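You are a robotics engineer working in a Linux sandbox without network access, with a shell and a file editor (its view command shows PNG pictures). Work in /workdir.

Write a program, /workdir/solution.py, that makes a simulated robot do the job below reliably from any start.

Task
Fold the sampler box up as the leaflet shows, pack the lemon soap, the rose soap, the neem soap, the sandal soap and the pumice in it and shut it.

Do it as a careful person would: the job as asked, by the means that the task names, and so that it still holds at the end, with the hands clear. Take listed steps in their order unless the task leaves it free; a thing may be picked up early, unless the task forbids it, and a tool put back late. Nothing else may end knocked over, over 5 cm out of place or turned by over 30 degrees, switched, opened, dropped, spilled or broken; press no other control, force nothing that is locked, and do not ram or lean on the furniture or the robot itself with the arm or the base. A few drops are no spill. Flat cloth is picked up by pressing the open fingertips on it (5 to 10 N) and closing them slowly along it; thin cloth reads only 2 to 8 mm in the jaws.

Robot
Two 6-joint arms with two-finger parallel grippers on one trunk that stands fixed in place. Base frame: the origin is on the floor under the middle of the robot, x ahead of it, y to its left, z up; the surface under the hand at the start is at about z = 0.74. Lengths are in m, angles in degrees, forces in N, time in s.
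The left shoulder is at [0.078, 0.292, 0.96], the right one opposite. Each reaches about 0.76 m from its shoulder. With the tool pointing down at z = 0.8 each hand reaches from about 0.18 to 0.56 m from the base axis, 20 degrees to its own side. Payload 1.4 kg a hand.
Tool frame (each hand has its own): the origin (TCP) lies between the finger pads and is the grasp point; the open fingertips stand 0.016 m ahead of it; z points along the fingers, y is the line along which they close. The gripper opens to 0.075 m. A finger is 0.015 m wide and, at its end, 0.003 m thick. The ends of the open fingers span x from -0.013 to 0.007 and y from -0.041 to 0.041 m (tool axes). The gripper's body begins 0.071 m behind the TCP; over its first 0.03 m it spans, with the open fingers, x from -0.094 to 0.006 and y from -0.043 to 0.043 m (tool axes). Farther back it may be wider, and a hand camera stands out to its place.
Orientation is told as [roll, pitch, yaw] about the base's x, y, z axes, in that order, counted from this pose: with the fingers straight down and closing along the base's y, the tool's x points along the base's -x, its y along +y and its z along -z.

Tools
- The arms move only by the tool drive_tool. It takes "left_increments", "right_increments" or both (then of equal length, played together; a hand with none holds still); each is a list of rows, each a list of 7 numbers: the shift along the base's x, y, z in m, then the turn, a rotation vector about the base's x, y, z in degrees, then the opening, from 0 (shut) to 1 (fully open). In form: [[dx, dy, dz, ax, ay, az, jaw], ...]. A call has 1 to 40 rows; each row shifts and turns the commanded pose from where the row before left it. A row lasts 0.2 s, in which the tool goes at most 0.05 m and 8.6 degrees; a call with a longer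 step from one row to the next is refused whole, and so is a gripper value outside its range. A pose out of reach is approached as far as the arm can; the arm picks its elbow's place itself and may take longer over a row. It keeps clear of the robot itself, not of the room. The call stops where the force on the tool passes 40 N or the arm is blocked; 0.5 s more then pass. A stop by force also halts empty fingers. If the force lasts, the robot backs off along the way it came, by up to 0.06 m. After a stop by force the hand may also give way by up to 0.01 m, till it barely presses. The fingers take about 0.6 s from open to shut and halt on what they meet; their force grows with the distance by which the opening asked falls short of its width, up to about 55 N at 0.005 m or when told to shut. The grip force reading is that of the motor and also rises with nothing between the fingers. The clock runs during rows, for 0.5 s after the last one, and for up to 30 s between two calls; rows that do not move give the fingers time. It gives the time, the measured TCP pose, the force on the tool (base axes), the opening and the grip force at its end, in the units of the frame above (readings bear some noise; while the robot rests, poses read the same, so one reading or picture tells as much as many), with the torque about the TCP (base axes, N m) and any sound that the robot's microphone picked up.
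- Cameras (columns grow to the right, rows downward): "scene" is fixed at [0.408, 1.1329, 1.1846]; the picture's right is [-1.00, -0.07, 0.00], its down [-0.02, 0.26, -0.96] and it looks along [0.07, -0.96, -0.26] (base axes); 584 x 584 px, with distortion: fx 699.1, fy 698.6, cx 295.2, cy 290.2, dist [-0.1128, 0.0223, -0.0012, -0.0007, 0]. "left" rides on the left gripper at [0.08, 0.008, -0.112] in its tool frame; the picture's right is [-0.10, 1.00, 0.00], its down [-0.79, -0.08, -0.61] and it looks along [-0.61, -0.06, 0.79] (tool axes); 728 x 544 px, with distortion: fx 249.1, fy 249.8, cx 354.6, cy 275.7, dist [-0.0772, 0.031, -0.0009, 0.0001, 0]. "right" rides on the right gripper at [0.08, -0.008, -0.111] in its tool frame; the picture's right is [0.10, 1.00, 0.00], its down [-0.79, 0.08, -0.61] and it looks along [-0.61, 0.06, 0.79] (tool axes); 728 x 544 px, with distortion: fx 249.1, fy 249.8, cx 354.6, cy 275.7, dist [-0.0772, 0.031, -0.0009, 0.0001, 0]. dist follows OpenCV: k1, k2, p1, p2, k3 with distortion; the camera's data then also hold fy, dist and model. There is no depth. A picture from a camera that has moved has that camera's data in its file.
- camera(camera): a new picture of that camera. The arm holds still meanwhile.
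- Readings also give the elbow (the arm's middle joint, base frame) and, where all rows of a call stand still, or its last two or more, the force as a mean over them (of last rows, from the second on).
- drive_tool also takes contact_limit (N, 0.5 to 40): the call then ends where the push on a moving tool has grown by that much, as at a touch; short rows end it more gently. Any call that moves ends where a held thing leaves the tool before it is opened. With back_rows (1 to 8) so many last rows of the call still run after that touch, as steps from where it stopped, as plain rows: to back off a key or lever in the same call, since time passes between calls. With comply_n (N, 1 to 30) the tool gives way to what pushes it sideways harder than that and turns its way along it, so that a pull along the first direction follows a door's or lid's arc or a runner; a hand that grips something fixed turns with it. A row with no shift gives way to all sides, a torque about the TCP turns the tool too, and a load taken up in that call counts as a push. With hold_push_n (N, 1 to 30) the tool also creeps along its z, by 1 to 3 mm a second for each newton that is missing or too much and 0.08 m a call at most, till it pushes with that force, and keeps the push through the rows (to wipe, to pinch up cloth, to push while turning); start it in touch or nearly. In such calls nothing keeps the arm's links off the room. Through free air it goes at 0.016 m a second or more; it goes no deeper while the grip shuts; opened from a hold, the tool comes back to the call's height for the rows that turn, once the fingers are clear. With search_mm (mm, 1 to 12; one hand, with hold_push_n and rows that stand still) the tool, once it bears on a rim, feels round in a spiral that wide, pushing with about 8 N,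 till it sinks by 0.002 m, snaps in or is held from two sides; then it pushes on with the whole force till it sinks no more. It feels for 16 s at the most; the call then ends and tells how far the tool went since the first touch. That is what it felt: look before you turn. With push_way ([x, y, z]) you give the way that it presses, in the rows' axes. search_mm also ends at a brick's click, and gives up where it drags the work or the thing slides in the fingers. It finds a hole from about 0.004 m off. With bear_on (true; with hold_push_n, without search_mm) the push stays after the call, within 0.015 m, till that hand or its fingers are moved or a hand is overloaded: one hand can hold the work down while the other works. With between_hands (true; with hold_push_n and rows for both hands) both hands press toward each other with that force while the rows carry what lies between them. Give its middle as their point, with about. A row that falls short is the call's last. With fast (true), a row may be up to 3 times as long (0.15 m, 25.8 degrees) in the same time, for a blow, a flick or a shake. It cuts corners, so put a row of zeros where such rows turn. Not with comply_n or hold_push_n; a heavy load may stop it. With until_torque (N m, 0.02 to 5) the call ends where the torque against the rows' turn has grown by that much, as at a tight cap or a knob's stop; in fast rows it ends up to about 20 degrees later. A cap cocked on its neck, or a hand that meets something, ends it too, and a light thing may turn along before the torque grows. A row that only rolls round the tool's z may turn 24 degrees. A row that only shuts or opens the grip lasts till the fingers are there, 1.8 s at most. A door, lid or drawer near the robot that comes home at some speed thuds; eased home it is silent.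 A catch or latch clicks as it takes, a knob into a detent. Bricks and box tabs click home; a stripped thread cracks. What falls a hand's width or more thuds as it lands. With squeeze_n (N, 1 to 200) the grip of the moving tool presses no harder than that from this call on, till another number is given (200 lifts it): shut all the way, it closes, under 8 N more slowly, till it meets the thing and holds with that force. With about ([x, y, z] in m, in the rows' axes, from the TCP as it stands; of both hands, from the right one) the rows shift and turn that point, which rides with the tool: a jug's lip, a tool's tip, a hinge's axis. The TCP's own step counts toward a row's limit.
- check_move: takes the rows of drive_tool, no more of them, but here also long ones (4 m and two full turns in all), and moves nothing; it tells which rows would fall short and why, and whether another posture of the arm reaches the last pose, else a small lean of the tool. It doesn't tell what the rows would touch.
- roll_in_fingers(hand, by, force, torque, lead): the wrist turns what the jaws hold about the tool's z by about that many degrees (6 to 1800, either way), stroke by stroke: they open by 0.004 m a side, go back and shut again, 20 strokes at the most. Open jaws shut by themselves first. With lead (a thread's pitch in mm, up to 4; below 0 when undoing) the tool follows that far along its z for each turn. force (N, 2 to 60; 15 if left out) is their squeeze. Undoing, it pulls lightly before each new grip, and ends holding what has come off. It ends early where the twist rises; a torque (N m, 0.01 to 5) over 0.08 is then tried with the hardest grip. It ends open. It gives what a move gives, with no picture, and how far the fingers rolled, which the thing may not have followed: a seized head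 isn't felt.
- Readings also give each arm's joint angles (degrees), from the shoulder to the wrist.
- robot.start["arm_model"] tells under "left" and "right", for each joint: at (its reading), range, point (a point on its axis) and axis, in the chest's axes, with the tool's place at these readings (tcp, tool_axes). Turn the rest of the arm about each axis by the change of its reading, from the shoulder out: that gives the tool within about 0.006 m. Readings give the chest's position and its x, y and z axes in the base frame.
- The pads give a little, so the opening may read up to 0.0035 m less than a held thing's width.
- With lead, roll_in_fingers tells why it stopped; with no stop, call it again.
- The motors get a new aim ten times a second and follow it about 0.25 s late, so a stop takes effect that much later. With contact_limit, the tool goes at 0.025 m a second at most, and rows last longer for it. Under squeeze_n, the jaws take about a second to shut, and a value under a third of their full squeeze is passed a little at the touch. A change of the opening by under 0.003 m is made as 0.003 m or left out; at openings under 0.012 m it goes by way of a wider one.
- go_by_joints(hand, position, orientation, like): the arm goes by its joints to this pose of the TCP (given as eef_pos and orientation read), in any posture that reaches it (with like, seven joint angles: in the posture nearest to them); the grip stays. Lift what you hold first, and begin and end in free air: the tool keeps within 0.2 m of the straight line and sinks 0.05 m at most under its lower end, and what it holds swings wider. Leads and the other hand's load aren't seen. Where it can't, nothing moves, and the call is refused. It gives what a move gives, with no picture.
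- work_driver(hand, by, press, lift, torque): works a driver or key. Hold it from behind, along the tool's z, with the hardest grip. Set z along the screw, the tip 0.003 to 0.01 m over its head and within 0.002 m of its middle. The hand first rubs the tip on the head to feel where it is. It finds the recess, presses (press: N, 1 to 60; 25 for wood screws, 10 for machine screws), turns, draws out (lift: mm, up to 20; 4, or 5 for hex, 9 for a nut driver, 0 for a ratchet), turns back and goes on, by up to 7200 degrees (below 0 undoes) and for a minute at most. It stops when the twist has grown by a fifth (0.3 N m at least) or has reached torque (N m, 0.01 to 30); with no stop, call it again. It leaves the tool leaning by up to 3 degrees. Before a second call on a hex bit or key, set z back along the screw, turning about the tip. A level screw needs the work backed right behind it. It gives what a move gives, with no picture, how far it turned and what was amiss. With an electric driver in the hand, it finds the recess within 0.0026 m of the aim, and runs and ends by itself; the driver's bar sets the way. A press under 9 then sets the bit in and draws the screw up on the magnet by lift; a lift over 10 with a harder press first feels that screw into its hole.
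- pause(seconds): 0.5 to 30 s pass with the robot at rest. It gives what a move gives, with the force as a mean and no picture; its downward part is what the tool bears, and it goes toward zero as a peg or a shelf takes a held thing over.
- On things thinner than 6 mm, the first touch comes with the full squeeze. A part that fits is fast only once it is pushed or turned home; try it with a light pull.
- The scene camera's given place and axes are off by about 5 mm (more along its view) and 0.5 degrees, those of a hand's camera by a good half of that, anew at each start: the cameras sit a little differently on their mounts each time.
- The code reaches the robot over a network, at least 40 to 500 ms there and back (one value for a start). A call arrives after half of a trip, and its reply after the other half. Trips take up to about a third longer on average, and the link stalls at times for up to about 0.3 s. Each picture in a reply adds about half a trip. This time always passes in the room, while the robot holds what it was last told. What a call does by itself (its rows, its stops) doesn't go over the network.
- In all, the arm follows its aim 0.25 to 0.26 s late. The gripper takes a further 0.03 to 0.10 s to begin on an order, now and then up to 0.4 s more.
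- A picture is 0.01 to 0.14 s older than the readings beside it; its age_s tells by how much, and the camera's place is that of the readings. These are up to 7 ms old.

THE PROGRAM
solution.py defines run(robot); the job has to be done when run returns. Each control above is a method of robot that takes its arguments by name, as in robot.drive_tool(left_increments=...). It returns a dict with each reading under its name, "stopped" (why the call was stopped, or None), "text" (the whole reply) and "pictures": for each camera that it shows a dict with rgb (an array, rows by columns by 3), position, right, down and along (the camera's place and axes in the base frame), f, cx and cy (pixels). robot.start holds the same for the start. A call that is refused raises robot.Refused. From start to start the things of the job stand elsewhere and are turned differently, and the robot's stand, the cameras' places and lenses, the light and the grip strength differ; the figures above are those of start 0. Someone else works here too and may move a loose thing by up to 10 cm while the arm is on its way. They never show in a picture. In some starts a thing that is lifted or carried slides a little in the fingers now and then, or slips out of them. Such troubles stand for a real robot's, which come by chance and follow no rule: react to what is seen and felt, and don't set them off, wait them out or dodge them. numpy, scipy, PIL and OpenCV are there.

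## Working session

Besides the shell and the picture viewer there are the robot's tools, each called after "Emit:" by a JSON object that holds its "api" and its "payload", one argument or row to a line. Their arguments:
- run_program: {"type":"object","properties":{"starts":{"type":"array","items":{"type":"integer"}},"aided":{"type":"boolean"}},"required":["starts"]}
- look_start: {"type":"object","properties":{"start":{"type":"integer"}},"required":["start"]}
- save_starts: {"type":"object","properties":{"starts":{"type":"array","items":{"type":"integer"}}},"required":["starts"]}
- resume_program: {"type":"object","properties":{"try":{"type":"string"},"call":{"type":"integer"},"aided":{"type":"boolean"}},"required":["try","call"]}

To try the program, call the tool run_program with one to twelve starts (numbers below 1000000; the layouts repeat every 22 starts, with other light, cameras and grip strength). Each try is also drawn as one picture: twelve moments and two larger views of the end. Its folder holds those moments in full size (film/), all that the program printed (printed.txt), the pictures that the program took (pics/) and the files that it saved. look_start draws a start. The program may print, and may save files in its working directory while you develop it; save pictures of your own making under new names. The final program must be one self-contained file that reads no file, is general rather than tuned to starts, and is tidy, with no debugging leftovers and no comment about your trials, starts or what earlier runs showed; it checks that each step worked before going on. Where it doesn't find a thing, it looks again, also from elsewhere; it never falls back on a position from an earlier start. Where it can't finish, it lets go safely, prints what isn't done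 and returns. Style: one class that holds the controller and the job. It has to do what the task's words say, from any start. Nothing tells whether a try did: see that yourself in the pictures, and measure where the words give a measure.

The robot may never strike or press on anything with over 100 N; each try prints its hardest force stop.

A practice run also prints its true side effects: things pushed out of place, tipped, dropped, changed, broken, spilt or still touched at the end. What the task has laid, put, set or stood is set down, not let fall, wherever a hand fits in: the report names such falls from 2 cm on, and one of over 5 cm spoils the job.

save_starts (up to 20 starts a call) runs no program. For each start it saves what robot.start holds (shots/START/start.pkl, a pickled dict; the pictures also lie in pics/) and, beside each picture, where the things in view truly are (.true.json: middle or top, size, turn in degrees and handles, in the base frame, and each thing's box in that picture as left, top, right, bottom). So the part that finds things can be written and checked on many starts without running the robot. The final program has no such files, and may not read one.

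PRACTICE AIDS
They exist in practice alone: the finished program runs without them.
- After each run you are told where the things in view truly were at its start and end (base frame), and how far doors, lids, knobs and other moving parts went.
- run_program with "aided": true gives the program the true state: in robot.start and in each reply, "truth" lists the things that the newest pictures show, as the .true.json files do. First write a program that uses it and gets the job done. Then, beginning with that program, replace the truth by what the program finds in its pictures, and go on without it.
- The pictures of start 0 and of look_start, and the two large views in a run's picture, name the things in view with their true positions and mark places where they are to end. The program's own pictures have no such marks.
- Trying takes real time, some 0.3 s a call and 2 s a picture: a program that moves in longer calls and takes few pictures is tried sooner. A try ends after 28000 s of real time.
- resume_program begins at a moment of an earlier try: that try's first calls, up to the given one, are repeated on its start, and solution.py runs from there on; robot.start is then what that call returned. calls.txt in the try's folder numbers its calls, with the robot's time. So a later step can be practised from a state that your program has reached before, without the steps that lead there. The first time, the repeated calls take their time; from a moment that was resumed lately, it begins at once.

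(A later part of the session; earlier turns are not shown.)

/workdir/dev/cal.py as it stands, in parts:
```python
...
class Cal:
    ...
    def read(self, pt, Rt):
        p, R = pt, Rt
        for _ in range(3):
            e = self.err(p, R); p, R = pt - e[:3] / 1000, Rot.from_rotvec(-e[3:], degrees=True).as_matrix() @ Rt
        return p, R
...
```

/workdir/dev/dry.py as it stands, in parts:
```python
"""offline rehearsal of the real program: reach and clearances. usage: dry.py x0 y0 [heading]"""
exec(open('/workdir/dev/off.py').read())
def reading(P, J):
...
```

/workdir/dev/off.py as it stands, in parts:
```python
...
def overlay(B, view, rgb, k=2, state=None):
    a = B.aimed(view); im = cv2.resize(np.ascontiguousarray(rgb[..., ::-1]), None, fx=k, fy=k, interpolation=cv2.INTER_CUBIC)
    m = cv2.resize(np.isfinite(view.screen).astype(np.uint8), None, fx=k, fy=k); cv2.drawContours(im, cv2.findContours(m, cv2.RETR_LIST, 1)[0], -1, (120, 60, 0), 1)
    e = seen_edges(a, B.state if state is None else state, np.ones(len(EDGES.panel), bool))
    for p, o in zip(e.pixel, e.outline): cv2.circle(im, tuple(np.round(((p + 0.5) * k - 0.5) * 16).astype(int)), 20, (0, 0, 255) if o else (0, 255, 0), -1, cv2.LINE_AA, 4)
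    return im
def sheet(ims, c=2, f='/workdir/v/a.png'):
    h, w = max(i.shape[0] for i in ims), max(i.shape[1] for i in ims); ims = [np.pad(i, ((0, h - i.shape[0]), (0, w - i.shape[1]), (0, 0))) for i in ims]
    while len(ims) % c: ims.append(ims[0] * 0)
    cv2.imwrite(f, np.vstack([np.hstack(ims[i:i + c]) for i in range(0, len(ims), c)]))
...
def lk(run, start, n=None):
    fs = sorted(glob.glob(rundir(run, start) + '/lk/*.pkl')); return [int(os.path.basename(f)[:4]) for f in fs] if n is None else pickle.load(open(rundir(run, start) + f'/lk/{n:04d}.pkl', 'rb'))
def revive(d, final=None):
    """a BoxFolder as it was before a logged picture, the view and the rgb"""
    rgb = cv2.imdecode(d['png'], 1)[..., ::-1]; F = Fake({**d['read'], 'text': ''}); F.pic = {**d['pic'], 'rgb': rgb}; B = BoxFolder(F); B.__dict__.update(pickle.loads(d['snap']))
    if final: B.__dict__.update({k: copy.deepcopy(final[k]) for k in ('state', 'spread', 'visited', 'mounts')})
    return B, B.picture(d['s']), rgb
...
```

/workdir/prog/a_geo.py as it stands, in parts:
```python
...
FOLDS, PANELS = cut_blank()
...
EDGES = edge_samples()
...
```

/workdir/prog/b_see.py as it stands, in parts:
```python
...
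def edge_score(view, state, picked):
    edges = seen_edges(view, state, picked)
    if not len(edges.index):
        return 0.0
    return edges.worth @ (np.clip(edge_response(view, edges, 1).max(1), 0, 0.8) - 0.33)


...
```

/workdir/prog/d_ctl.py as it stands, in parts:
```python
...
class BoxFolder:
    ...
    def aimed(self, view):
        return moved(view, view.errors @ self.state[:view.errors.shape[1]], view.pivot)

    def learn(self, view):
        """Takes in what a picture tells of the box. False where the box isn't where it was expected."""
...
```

```bash
cd /workdir && cat > dev/s.sh <<'E'
#!/bin/sh
# s.sh RUN [start] : step summary of a run
for d in /workdir/runs/$1_start${2:-*}; do echo "== $d"; grep -E '=====|TROUBLE|MAP|LOST|END|EXC|leant|heard|stopped' $d/log.txt | sed 's/np.float64//g; s/stops so far[^|]*//' | cut -c1-${W:-170}; done
E
chmod +x dev/s.sh; dev/s.sh 075
```

```text
== /workdir/runs/075_start10
#0 t0 ===== find the box [379,16,-13 e+21,-16,+13.0]
#27 t33 MAP near 208 left 354 y 25.0 [358, 398, 378] [] 5
#27 t33 ===== fold the left side up [379,16,-13 e-4,+3,+0.6]
#58 t93 TROUBLE RuntimeError('the finger slid off the edge')
#72 t118 ===== fold the right side up [352,15,-7 e-5,+2,+0.3] sl0(90?) fl0(-25?) bl0~(-25?)
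#77 t127 TROUBLE RuntimeError('the fingers missed the card')
#80 t132 ===== fold the right side up [352,15,-7 e-4,+3,+0.5] fl0
#131 t226 TROUBLE RuntimeError('the finger slid off the edge')
#140 t244 END [352,24,-5 e-4,+2,+0.1]
== /workdir/runs/075_start2
#0 t0 ===== find the box [464,-68,174 e-64,+68,-174.0]
#27 t31 MAP near 160 left 254 y -75.0 [358, 378, 368] ['rose soap', 'sandal soap', 'pumice'] 5
#27 t31 ===== make room [464,-68,174 e-2,+4,-0.3]
#38 t48 ===== make room [464,-68,174 e-2,+4,-0.3]
#40 t52 TROUBLE RuntimeError('the sandal soap has been moved')
#43 t60 ===== make room [464,-68,174 e-3,+2,-0.3]
#54 t78 ===== make room [464,-68,174 e-2,+2,-0.4]
#66 t100 ===== fold the left side up [464,-68,174 e-2,+3,-0.4]
#135 t227 TROUBLE RuntimeError('the box does not slide to its place')
#140 t239 ===== fold the left side up [388,-85,17 e-2,+3,-0.5]
#162 t281 TROUBLE RuntimeError('the finger slid off the edge')
#176 t307 ===== fold the right side up [365,-83,2 e-2,+3,-0.6] sl0(116) fl0(4) bl0(-25?)
#187 t325 TROUBLE RuntimeError('the finger slid off the edge')
#192 t335 inspect:5 LOOK right LOST 130/198 s3 0.5s [363,-79,2 e-2,-2,-0.9] sl0(116) fl0~(4) bl0(-25?) sr1(90?) fr1(-25?) br0(-25?)
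#195 t341 inspect:5 LOOK left LOST 99/191 s5 0.5s [363,-79,2 e-2,-2,-0.9] sl0(116) fl0(4) bl0(-25?) sr1(90?) fr1(-25?) br0~(-25?)
#198 t347 inspect:5 LOOK right LOST 110/159 s5 0.4s [363,-79,2 e-2,-2,-0.9] sl0(116) fl0(4) bl0~(-25?) sr1(90?) fr1(-25?) br0(-25?)
#201 t352 inspect:5 LOOK left LOST 43/175 s2 0.5s [363,-79,2 e-2,-2,-0.9] sl0(116) fl0(4) bl0(-25?) sr1(90?) fr1(-25?) br0~(-25?)
#201 t352 ===== fold a left ear in [363,-79,2 e-2,-2,-0.9] sl0(116) fl0(4) bl0(-25?) sr1(90?) fr1(-25?) br0~(-25?)
#204 t357 approach:4<hold_down:4 LOOK right LOST 78/147 s6 0.5s [363,-79,2 e-2,-2,-0.9] sl0(116) fl0(4) bl0~(-25?) sr1(90?) fr1(-25?) br0(-25?)
#204 t357 TROUBLE RuntimeError('the box is not to be seen')
#216 t377 ===== fold a left ear in [363,-79,2 e-2,+2,-0.5] sl0(116) fl0(4) bl0(-25?) fr1
#219 t382 approach:4<hold_down:4 LOOK right LOST 99/146 s0 0.3s [363,-79,2 e-2,+2,-0.5] sl0(116) fl0(4) bl0~(-25?) fr1
#219 t382 TROUBLE RuntimeError('the box is not to be seen')
#232 t405 END [363,-79,2 e-2,+2,-0.6] sl0(115) fl0(4) bl0(-25?) fr1
== /workdir/runs/075_start21
#0 t0 ===== find the box [466,-124,-31 e-66,+124,+31.0]
#27 t36 MAP near 316 left 197 y -35.0 [385, (417.8205884471191), (391.8205884471191)] ['lemon soap', 'neem soap', 'pumice'] 5
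#27 t36 ===== make room [466,-124,-31 e+3,-2,+0.0]
#39 t60 ===== make room [466,-124,-31 e+3,-2,+0.0]
#50 t76 ===== make room [466,-124,-31 e+3,-2,+0.0]
#61 t94 ===== make room [466,-124,-31 e+3,-2,+0.0]
#62 t96 TROUBLE RuntimeError('a hand could not reach its place')
#65 t102 ===== make room [466,-124,-31 e+5,-3,-0.2]
#77 t124 ===== fold the left side up [466,-124,-31 e+3,-2,-0.1]
#108 t187 TROUBLE RuntimeError('the finger slid off the edge')
#116 t202 ===== fold the left side up [383,-32,-1 e+2,-2,+0.1] fl0(4)
#121 t211 hold_down:11<raise_side:13 r@-66,-55,4 w0.0 F1,-5,18 [383,-32,-1] !| stopped in row 3 (right hand): the force on the tool passed its limit at 48 N (the readings
#121 t211 TROUBLE RuntimeError('stopped in row 3 (right hand): the force on the tool passed its limit at 48 N (the readings are from after the stop); the commanded pose i
#125 t218 END [384,-32,-1 e+3,-2,+0.1] fl0(4)
== /workdir/runs/075_start7
#0 t0 ===== find the box [395,-22,-13 e+5,+22,+13.0]
#27 t36 MAP near 216 left 259 y -65.0 [358, 398, 378] [] 5
#27 t36 ===== fold the left side up [395,-22,-13 e+4,+7,+0.3]
#48 t82 TROUBLE RuntimeError('the finger slid off the edge')
#62 t110 ===== fold the right side up [357,-79,-8 e+5,+7,+0.8] sl0(90?) fl0(-25?) bl0(-25?)
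#66 t117 TROUBLE RuntimeError('the fingers missed the card')
#73 t132 ===== fold the right side up [357,-79,-8 e+5,+7,+0.8]
#94 t176 TROUBLE RuntimeError('the finger slid off the edge')
#100 t190 END [352,-69,-1 e+2,+8,+0.5] fr0(-4)
```

```bash
cd /workdir && cat > dev/l.sh <<'E'
#!/bin/sh
# l.sh RUN START FROM TO : log lines by call number
awk -v a=$3 -v b=$4 '{n=substr($1,2)+0; if (n>=a && n<=b) print}' /workdir/runs/$1_start$2/log.txt | sed 's/np.float64//g; s/stops so far[^|]*//; s/<place_blank:[0-9]*//; s/<raise_side:[0-9]*//;s/<fold_ear:[0-9]*//; s/<fold_lid:[0-9]*//; s/ t[0-9]* / /' | grep -v "${X:-@@@}" | cut -c1-${W:-170}
E
chmod +x dev/l.sh; dev/l.sh 075 7 28 62; echo; X='approach\|park' dev/l.sh 075 10 28 58; echo; X='approach:2\|park' dev/l.sh 075 2 66 100
```

```text
#28 approach:2<drag_blank:15 l@-11,98,74 w0.0 F-1,-0,0 [395,-22,-13] 
#29 approach:4<drag_blank:15 LOOK left ok 170/171 s2 0.1s [395,-22,-13 e+4,+7,+0.3]
#30 approach:2<drag_blank:15 r@9,-98,74 w0.0 F-1,-0,-0 [395,-22,-13] 
#31 approach:4<drag_blank:15 LOOK right ok 177/188 s2 0.1s [395,-22,-13 e+4,+7,+0.3]
#32 drag_blank:17 l@-11,98,13 w0.0 F-2,-0,0 r@11,-97,13 w0.0 F-0,-1,0 [395,-22,-13] 
#33 drag_blank:18 l@-12,101,2 w0.0 F1,2,5 r@12,-101,2 w0.0 F-1,-0,4 [395,-22,-13] 
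#34 drag_blank:19 l@-64,29,3 w0.0 F2,2,7 r@2,-163,1 w0.0 F-0,1,3 [355,-70,-4] 
#35 drag_blank:21 l@-62,35,73 w0.0 F-1,-0,-2 r@3,-152,73 w0.0 F0,-0,-1 [355,-70,-4] 
#36 place_blank:12 LOOK right ok 161/171 s2 0.1s [355,-70,-4 e+4,+7,+0.7]
#37 park:4<hold_down:3 l@-91,283,135 w74.7 F2,-0,-0 [355,-70,-4] 
#38 approach:2<hold_down:4 r@-95,-40,85 w0.0 F0,0,0 [355,-70,-4] 
#39 approach:4<hold_down:4 LOOK right ok 167/170 s3 0.1s [355,-70,-4 e+4,+7,+0.8]
#40 hold_down:5 r@-95,-41,7 w0.0 F-0,-1,1 [355,-70,-4] 
#41 hold_down:11 r@-97,-43,3 w0.0 F-1,-2,17 [355,-70,-4] 
#42 approach:2 l@-2,145,36 w0.0 F0,-1,1 [355,-70,-4] 
#43 approach:4 LOOK left ok 115/118 s0 0.1s [355,-70,-4 e+4,+7,+0.9]
#44 raise_side:19 l@-1,138,7 w0.0 F1,1,1 [355,-70,-4] 
#45 raise_side:20 l@-1,137,0 w0.0 F-1,0,1 [355,-70,-4] 
#46 raise_side:21 l@1,128,1 w0.0 F3,8,5 r@-98,-41,4 w0.0 F-1,-7,17 [356,-70,-4] 
#47 raise_side:22 l@5,92,22 w0.0 F-2,1,-1 [359,-77,-8] 
#48 raise_side:24 l@-0,140,15 w0.0 F2,-1,-1 r@-95,-38,3 w0.0 F-1,3,8 [359,-77,-8] 
#48 TROUBLE RuntimeError('the finger slid off the edge')
#49 unpinch:3<let_go:11 l@2,140,69 w12.0 F-1,0,-2 [359,-77,-8] 
#50 unpinch:3<let_go:11 r@-102,-81,44 w12.0 F-0,0,-1 [357,-79,-8] 
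#51 park:4<inspect:3 l@-90,284,135 w75.0 F1,-1,0 [357,-79,-8] 
#52 inspect:4 r@-8,-48,104 w75.0 F-0,-1,-1 [357,-79,-8] 
#53 inspect:5 LOOK right ok 184/210 s6 0.2s [357,-79,-8 e+5,+7,+0.8] sl0(90?) fl0(-25?) bl0~(-25?)
#54 park:4<inspect:3 r@-39,-307,127 w75.0 F1,-1,0 [357,-79,-8] 
#55 inspect:4 l@-1,30,110 w75.0 F-2,1,-2 [357,-79,-8] 
#56 inspect:5 LOOK left ok 167/205 s2 0.1s [357,-79,-8 e+5,+7,+0.8] sl0(90?) fl0(-25?) bl0(-25?)
#57 park:4<inspect:3 l@-113,276,136 w75.0 F0,0,0 [357,-79,-8] 
#58 inspect:4 r@-58,-50,103 w75.0 F-0,-1,2 [357,-79,-8] 
#59 inspect:5 LOOK right ok 128/169 s2 0.1s [357,-79,-8 e+5,+7,+0.7] sl0(90?) fl0(-25?) bl0~(-25?)
#60 park:4<inspect:3 r@-40,-307,127 w75.0 F1,0,-0 [357,-79,-8] 
#61 inspect:4 l@-51,29,111 w75.0 F-2,2,1 [357,-79,-8] 
#62 inspect:5 LOOK left ok 163/199 s1 0.1s [357,-79,-8 e+5,+7,+0.8] sl0(90?) fl0(-25?) bl0(-25?)
#62 ===== fold the right side up [357,-79,-8 e+5,+7,+0.8] sl0(90?) fl0(-25?) bl0(-25?)

#32 drag_blank:17 l@-11,97,13 w0.0 F-0,-0,0 r@11,-99,14 w0.0 F-0,-0,1 [379,16,-13] 
#33 drag_blank:18 l@-13,100,3 w0.0 F2,1,5 r@12,-103,1 w0.0 F-0,-1,3 [379,16,-13] 
#34 drag_blank:19 l@-56,95,3 w0.0 F4,1,6 r@21,-83,2 w0.0 F-1,-1,1 [351,18,-8] 
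#35 drag_blank:21 l@-52,95,73 w0.0 F-1,0,-1 r@14,-94,72 w0.0 F-0,0,-0 [350,18,-8] 
#36 place_blank:12 LOOK right ok 183/190 s7 0.1s [350,18,-8 e-2,+1,-0.2]
#42 drag_blank:17 l@-8,99,14 w0.0 F0,-1,1 r@7,-99,15 w0.0 F0,0,1 [350,18,-8] 
#43 drag_blank:18 l@-10,103,2 w0.0 F0,1,6 r@8,-105,1 w0.0 F1,0,4 [350,18,-8] 
#44 drag_blank:19 l@-18,110,2 w0.0 F2,-1,5 r@38,-89,1 w0.0 F-2,-1,2 [353,23,-4] 
#45 drag_blank:21 l@-13,105,72 w0.0 F-0,1,-1 r@30,-91,74 w0.0 F-0,-0,-1 [351,22,-4] 
#46 place_blank:12 LOOK right ok 164/174 s3 0.1s [351,22,-4 e-3,+2,-0.1]
#50 hold_down:5 r@-95,-40,7 w0.0 F1,-1,1 [351,22,-4] 
#51 hold_down:11 r@-97,-42,4 w0.0 F-0,-4,22 [351,22,-4] 
#54 raise_side:19 l@-1,139,4 w0.0 F0,1,1 [351,22,-4] 
#55 raise_side:20 l@-1,139,-0 w0.0 F-1,2,6 [351,22,-4] 
#56 raise_side:21 l@-1,129,0 w0.0 F-0,10,4 r@-97,-40,5 w0.0 F-1,-7,18 [352,22,-4] 
#57 raise_side:22 l@5,95,21 w0.0 F-1,1,-0 [354,17,-7] 
#58 raise_side:24 l@-1,140,16 w0.0 F2,-2,-1 r@-95,-44,4 w0.0 F0,-2,22 [354,17,-7] 
#58 TROUBLE RuntimeError('the finger slid off the edge')

#66 put:10<shift_soap:10 SPOT pumice box 136/137 m0.90 [383. 210.] -0 h18 true [383. 208.   9.] 0  [464,-68,174 e-2,+3,-0.4]
#66 ===== fold the left side up [464,-68,174 e-2,+3,-0.4]
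#68 approach:4<drag_blank:15 LOOK left ok 178/180 s2 0.1s [464,-68,174 e-2,+3,-0.4]
#70 approach:4<drag_blank:15 LOOK right ok 140/143 s3 0.1s [464,-68,174 e-1,+3,-0.4]
#71 drag_blank:17 l@60,-79,13 w0.0 F1,-0,0 r@-57,77,16 w0.0 F-0,0,0 [464,-68,174] 
#72 drag_blank:18 l@61,-82,3 w0.0 F1,-0,5 r@-59,81,3 w0.0 F-1,0,3 [464,-68,174] 
#73 drag_blank:19 l@-17,-35,3 w0.0 F5,-2,6 r@80,144,3 w0.0 F-2,-0,0 [452,-120,132] 
#74 drag_blank:21 l@-13,-39,71 w0.0 F-4,1,-0 r@67,139,74 w0.0 F0,0,-2 [451,-119,133] 
#75 place_blank:12 LOOK right ok 235/241 s20 0.1s [451,-119,133 e-2,+5,-0.3]
#78 approach:4<drag_blank:15 LOOK left ok 192/194 s3 0.1s [451,-119,133 e-1,+3,-0.5]
#80 approach:4<drag_blank:15 LOOK right ok 151/154 s4 0.1s [451,-119,133 e-1,+2,-0.4]
#81 drag_blank:17 l@97,-20,14 w0.0 F-0,-0,0 r@-95,23,15 w0.0 F2,2,1 [451,-119,133] 
#82 drag_blank:18 l@100,-23,3 w0.0 F2,-0,5 r@-98,23,3 w0.0 F-1,-1,5 [451,-119,133] 
#83 drag_blank:19 l@52,-50,2 w0.0 F4,2,5 r@10,150,3 w0.0 F-0,0,0 [444,-144,107] 
#84 drag_blank:21 l@56,-49,71 w0.0 F2,1,-0 r@-1,141,75 w0.0 F-0,-1,-1 [444,-144,107] 
#85 place_blank:12 LOOK right ok 228/231 s2 0.2s [444,-144,107 e-1,+1,-0.1]
#88 approach:4<drag_blank:15 LOOK left ok 244/257 s4 0.1s [444,-144,107 e-0,+2,+0.1]
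#90 approach:4<drag_blank:15 LOOK right ok 157/162 s5 0.1s [444,-144,107 e-1,+2,+0.0]
#91 drag_blank:17 l@96,23,14 w0.0 F1,1,2 r@-94,-23,12 w0.0 F-0,0,0 [444,-144,107] 
#92 drag_blank:18 l@100,23,2 w0.0 F-1,-1,7 r@-98,-23,3 w0.0 F1,2,4 [444,-144,107] 
#93 drag_blank:19 l@105,-28,2 w0.0 F2,3,4 r@-21,138,4 w0.0 F-2,-1,-1 [459,-138,95] 
#94 drag_blank:21 l@105,-20,72 w0.0 F0,-1,0 r@-29,126,74 w0.0 F-0,-1,-1 [458,-138,95] 
#95 place_blank:12 LOOK right ok 190/190 s5 0.2s [458,-138,95 e-3,+2,-0.0]
#98 approach:4<drag_blank:15 LOOK left ok 254/258 s4 0.1s [458,-138,95 e-2,+3,+0.1]
#100 approach:4<drag_blank:15 LOOK right ok 143/161 s10 0.1s [458,-138,95 e-3,+2,-0.1]
```

```bash
cd /workdir && dev/l.sh 075 2 38 47; dev/l.sh 075 21 50 70;  X='approach:2\|park' dev/l.sh 075 21 92 121; cat > /tmp/t1.py <<'E'
exec(open('/workdir/dev/off.py').read())
ims=[]
for n in (53,56,59,62):
    B,v,rgb=revive(lk(75,7,n)); B.learn(v); a=B.aimed(v); k=FOLDS.index(('side',1))
    sc=[edge_score(a,np.r_[B.state[:5+k],x,B.state[6+k:20]],EDGES.panel==k) for x in range(-6,140,6)]; print(n,np.round(sc).astype(int))
    st=B.state.copy(); st[5+k]=0; ims.append(overlay(B,v,rgb,1,st))
sheet(ims,2)
E
python3 /tmp/t1.py
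```

```text
#38 put:10<shift_soap:10 SPOT rose soap box 132/133 m0.91 [ 401. -346.] -0 h18 true [ 402. -348.    9.] 0  [464,-68,174 e-2,+4,-0.3]
#38 ===== make room [464,-68,174 e-2,+4,-0.3]
#39 pick:4<shift_soap:9 r@155,201,62 w74.6 F-1,-0,1 [464,-68,174] 
#40 pick:5<shift_soap:9 SPOT sandal soap box 105/105 m0.88 [ 342. -295.] 73 h18 true [ 343. -297.    9.] 74  [464,-68,174 e-2,+4,-0.3]
#40 TROUBLE RuntimeError('the sandal soap has been moved')
#41 unpinch:3<let_go:11 r@156,204,118 w74.6 F1,-0,-1 [464,-68,174] 
#42 inspect:4 r@0,-32,113 w74.6 F2,2,-1 [464,-68,174] 
#43 inspect:5 LOOK right ok 227/229 s1 0.1s [464,-68,174 e-3,+2,-0.3]
#43 ===== make room [464,-68,174 e-3,+2,-0.3]
#44 pick:4<shift_soap:9 r@95,246,65 w74.6 F-2,0,-0 [464,-68,174] 
#45 pick:5<shift_soap:9 SPOT sandal soap box 49/49 m0.90 [ 342. -297.] 74 h18 true [ 343. -297.    9.] 74  [464,-68,174 e-1,+3,-0.4]
#46 pick:11<shift_soap:9 r@94,246,28 w49.9 F1,0,2 [464,-68,174] 
#47 pick:12<shift_soap:9 r@95,245,6 w49.9 F-0,-0,1 [464,-68,174] 
#50 put:10<shift_soap:10 SPOT neem soap box 144/145 m0.92 [502. 159.] 90 h18 true [499. 161.   9.] -90  [466,-124,-31 e+3,-2,+0.0]
#50 ===== make room [466,-124,-31 e+3,-2,+0.0]
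#51 pick:4<shift_soap:9 l@7,247,51 w74.7 F-1,-1,1 [466,-124,-31] 
#52 pick:5<shift_soap:9 SPOT pumice box 129/130 m0.93 [623.  54.] 37 h18 true [620.  54.   9.] 37  [466,-124,-31 e+3,-2,+0.0]
#53 pick:11<shift_soap:9 l@29,237,22 w68.5 F-2,-1,0 [466,-124,-31] 
#54 pick:12<shift_soap:9 l@42,232,5 w68.5 F-4,-0,1 [466,-124,-31] 
#55 pick:13<shift_soap:9 l@42,232,5 w51.5 F2,0,2 [466,-124,-31] 
#56 pick:17<shift_soap:9 l@41,231,34 w51.5 F-0,-1,-1 [466,-124,-31] 
#57 put:4<shift_soap:10 l@-241,177,36 w51.5 F-0,1,1 [466,-124,-31] 
#58 put:6<shift_soap:10 l@-241,177,14 w51.5 F-1,-0,-0 [466,-124,-31] 
#59 put:7<shift_soap:10 l@-237,178,6 w51.5 F-2,-0,5 [466,-124,-31] 
#60 put:9<shift_soap:10 l@-290,177,62 w74.7 F0,1,-1 [466,-124,-31] !left hand out of reach, approached as far as the arm can: row 6 (row 6: the arm would meet the robot's
#61 put:10<shift_soap:10 SPOT pumice box 47/47 m0.76 [354. 151.] 55 h18 true [354. 150.   9.] 59  [466,-124,-31 e+3,-2,+0.0]
#61 ===== make room [466,-124,-31 e+3,-2,+0.0]
#62 pick:4<shift_soap:9 l@-291,178,61 w74.7 F0,-1,0 [466,-124,-31] !left hand out of reach, approached as far as the arm can: row 1 (row 1: the arm would meet the robot's
#62 TROUBLE RuntimeError('a hand could not reach its place')
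#63 park:4<inspect:3 l@-305,143,139 w74.7 F-1,0,-0 [466,-124,-31] 
#64 inspect:4 r@-1,-32,110 w75.0 F1,0,-0 [466,-124,-31] 
#65 inspect:5 LOOK right ok 266/283 s1 0.1s [466,-124,-31 e+5,-3,-0.2]
#65 ===== make room [466,-124,-31 e+5,-3,-0.2]
#66 park:4<pick:3 r@-27,-315,131 w75.0 F1,0,1 [466,-124,-31] 
#67 pick:4<shift_soap:9 l@-245,170,64 w74.7 F-2,-1,1 [466,-124,-31] 
#68 pick:5<shift_soap:9 SPOT pumice box 82/83 m0.94 [359. 147.] 60 h18 true [354. 150.   9.] 59  [466,-124,-31 e+4,-2,-0.1]
#69 pick:11<shift_soap:9 l@-237,173,26 w50.2 F-0,-0,1 [466,-124,-31] 
#70 pick:12<shift_soap:9 l@-236,176,5 w50.2 F1,-0,1 [466,-124,-31] 
#92 drag_blank:17 l@-5,98,13 w0.0 F-0,0,1 r@5,-99,13 w0.0 F0,-0,1 [392,-34,-6] 
#93 drag_blank:18 l@-6,102,2 w0.0 F-1,0,5 r@6,-104,2 w0.0 F-2,-1,7 [392,-34,-6] 
#94 drag_blank:19 l@-31,100,2 w0.0 F3,1,6 r@7,-95,2 w0.0 F-2,-4,8 [383,-30,-1] 
#95 drag_blank:21 l@-26,98,73 w0.0 F0,-1,-0 r@5,-99,72 w0.0 F0,-0,1 [383,-30,-1] 
#96 place_blank:12 LOOK right ok 180/189 s1 0.1s [383,-30,-1 e+4,-3,+0.3]
#99 approach:4<hold_down:4 LOOK right ok 207/209 s3 0.1s [383,-30,-1 e+3,-3,+0.4]
#100 hold_down:5 r@-60,-42,6 w0.0 F-1,-2,5 [383,-30,-1] 
#101 hold_down:11 r@-60,-44,3 w0.0 F-1,-4,25 [383,-30,-1] 
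#103 approach:4 LOOK left ok 108/109 s3 0.1s [383,-30,-1 e+3,-1,+0.9]
#104 raise_side:19 l@0,137,6 w0.0 F0,-0,1 [383,-30,-1] 
#105 raise_side:20 l@-0,136,-1 w0.0 F-1,1,2 [383,-30,-1] 
#106 raise_side:21 l@1,128,-0 w0.0 F1,8,1 r@-62,-42,4 w0.0 F-3,-10,25 [383,-30,-1] 
#107 raise_side:22 l@6,91,23 w0.0 F-1,2,1 [384,-30,-1] 
#108 raise_side:24 l@0,140,16 w0.0 F1,-2,-0 r@-60,-45,3 w0.0 F-0,-2,21 [384,-30,-1] 
#108 TROUBLE RuntimeError('the finger slid off the edge')
#109 unpinch:3<let_go:11 l@-1,138,70 w12.1 F0,-1,-0 [384,-30,-1] 
#110 unpinch:3<let_go:11 r@-66,-86,39 w12.1 F1,0,-0 [383,-32,-1] 
#112 inspect:4 r@-7,-46,100 w75.0 F-0,-1,0 [383,-32,-1] 
#113 inspect:5 LOOK right ok 191/214 s2 0.2s [383,-32,-1 e+1,-2,+0.2] sl0(90?) fl0(-25?) bl0~(-25?)
#115 inspect:4 l@-0,29,110 w75.0 F2,-1,-1 [383,-32,-1] 
#116 inspect:5 LOOK left ok 255/274 s19 0.3s [383,-32,-1 e+2,-2,+0.1] fl0(4)
#116 ===== fold the left side up [383,-32,-1 e+2,-2,+0.1] fl0(4)
#119 approach:4<hold_down:4 LOOK right ok 213/220 s6 0.1s [383,-32,-1 e+3,-3,-0.1] fl0(4)
#120 hold_down:5 r@-66,-56,2 w0.0 F-3,-6,31 [383,-32,-1] 
#121 hold_down:11 r@-66,-55,4 w0.0 F1,-5,18 [383,-32,-1] !| stopped in row 3 (right hand): the force on the tool passed its limit at 48 N (the readings are from after the
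#121 TROUBLE RuntimeError('stopped in row 3 (right hand): the force on the tool passed its limit at 48 N (the readings are from after the stop); the commanded pose is now
53 [ 10  11  -3  -7  -7  -7  -7  -7  -7  -7  -7  -7  -7  -7  -7  -7  -7   1  10  -5  -7  -7  -7  -6 -12]
56 [  8   7   9  10   1  -7  -8  -8  -8  -8  -8  -8  -8  -8 -13 -15 -15 -15 -15 -15 -15 -15 -15 -15  -8]
59 [ 4  8 -1 -5 -5 -5 -5 -5 -5 -5 -5 -5 -5 -5 -5 -4 -4 -4 -4 -3  7  0 -6 -6 -6]
62 [  0   0   0   0   0   0   0   0   0  -3  -7  -9  -8 -15 -15 -15 -15 -15 -15 -15 -15 -14 -13  -8  -8]
```

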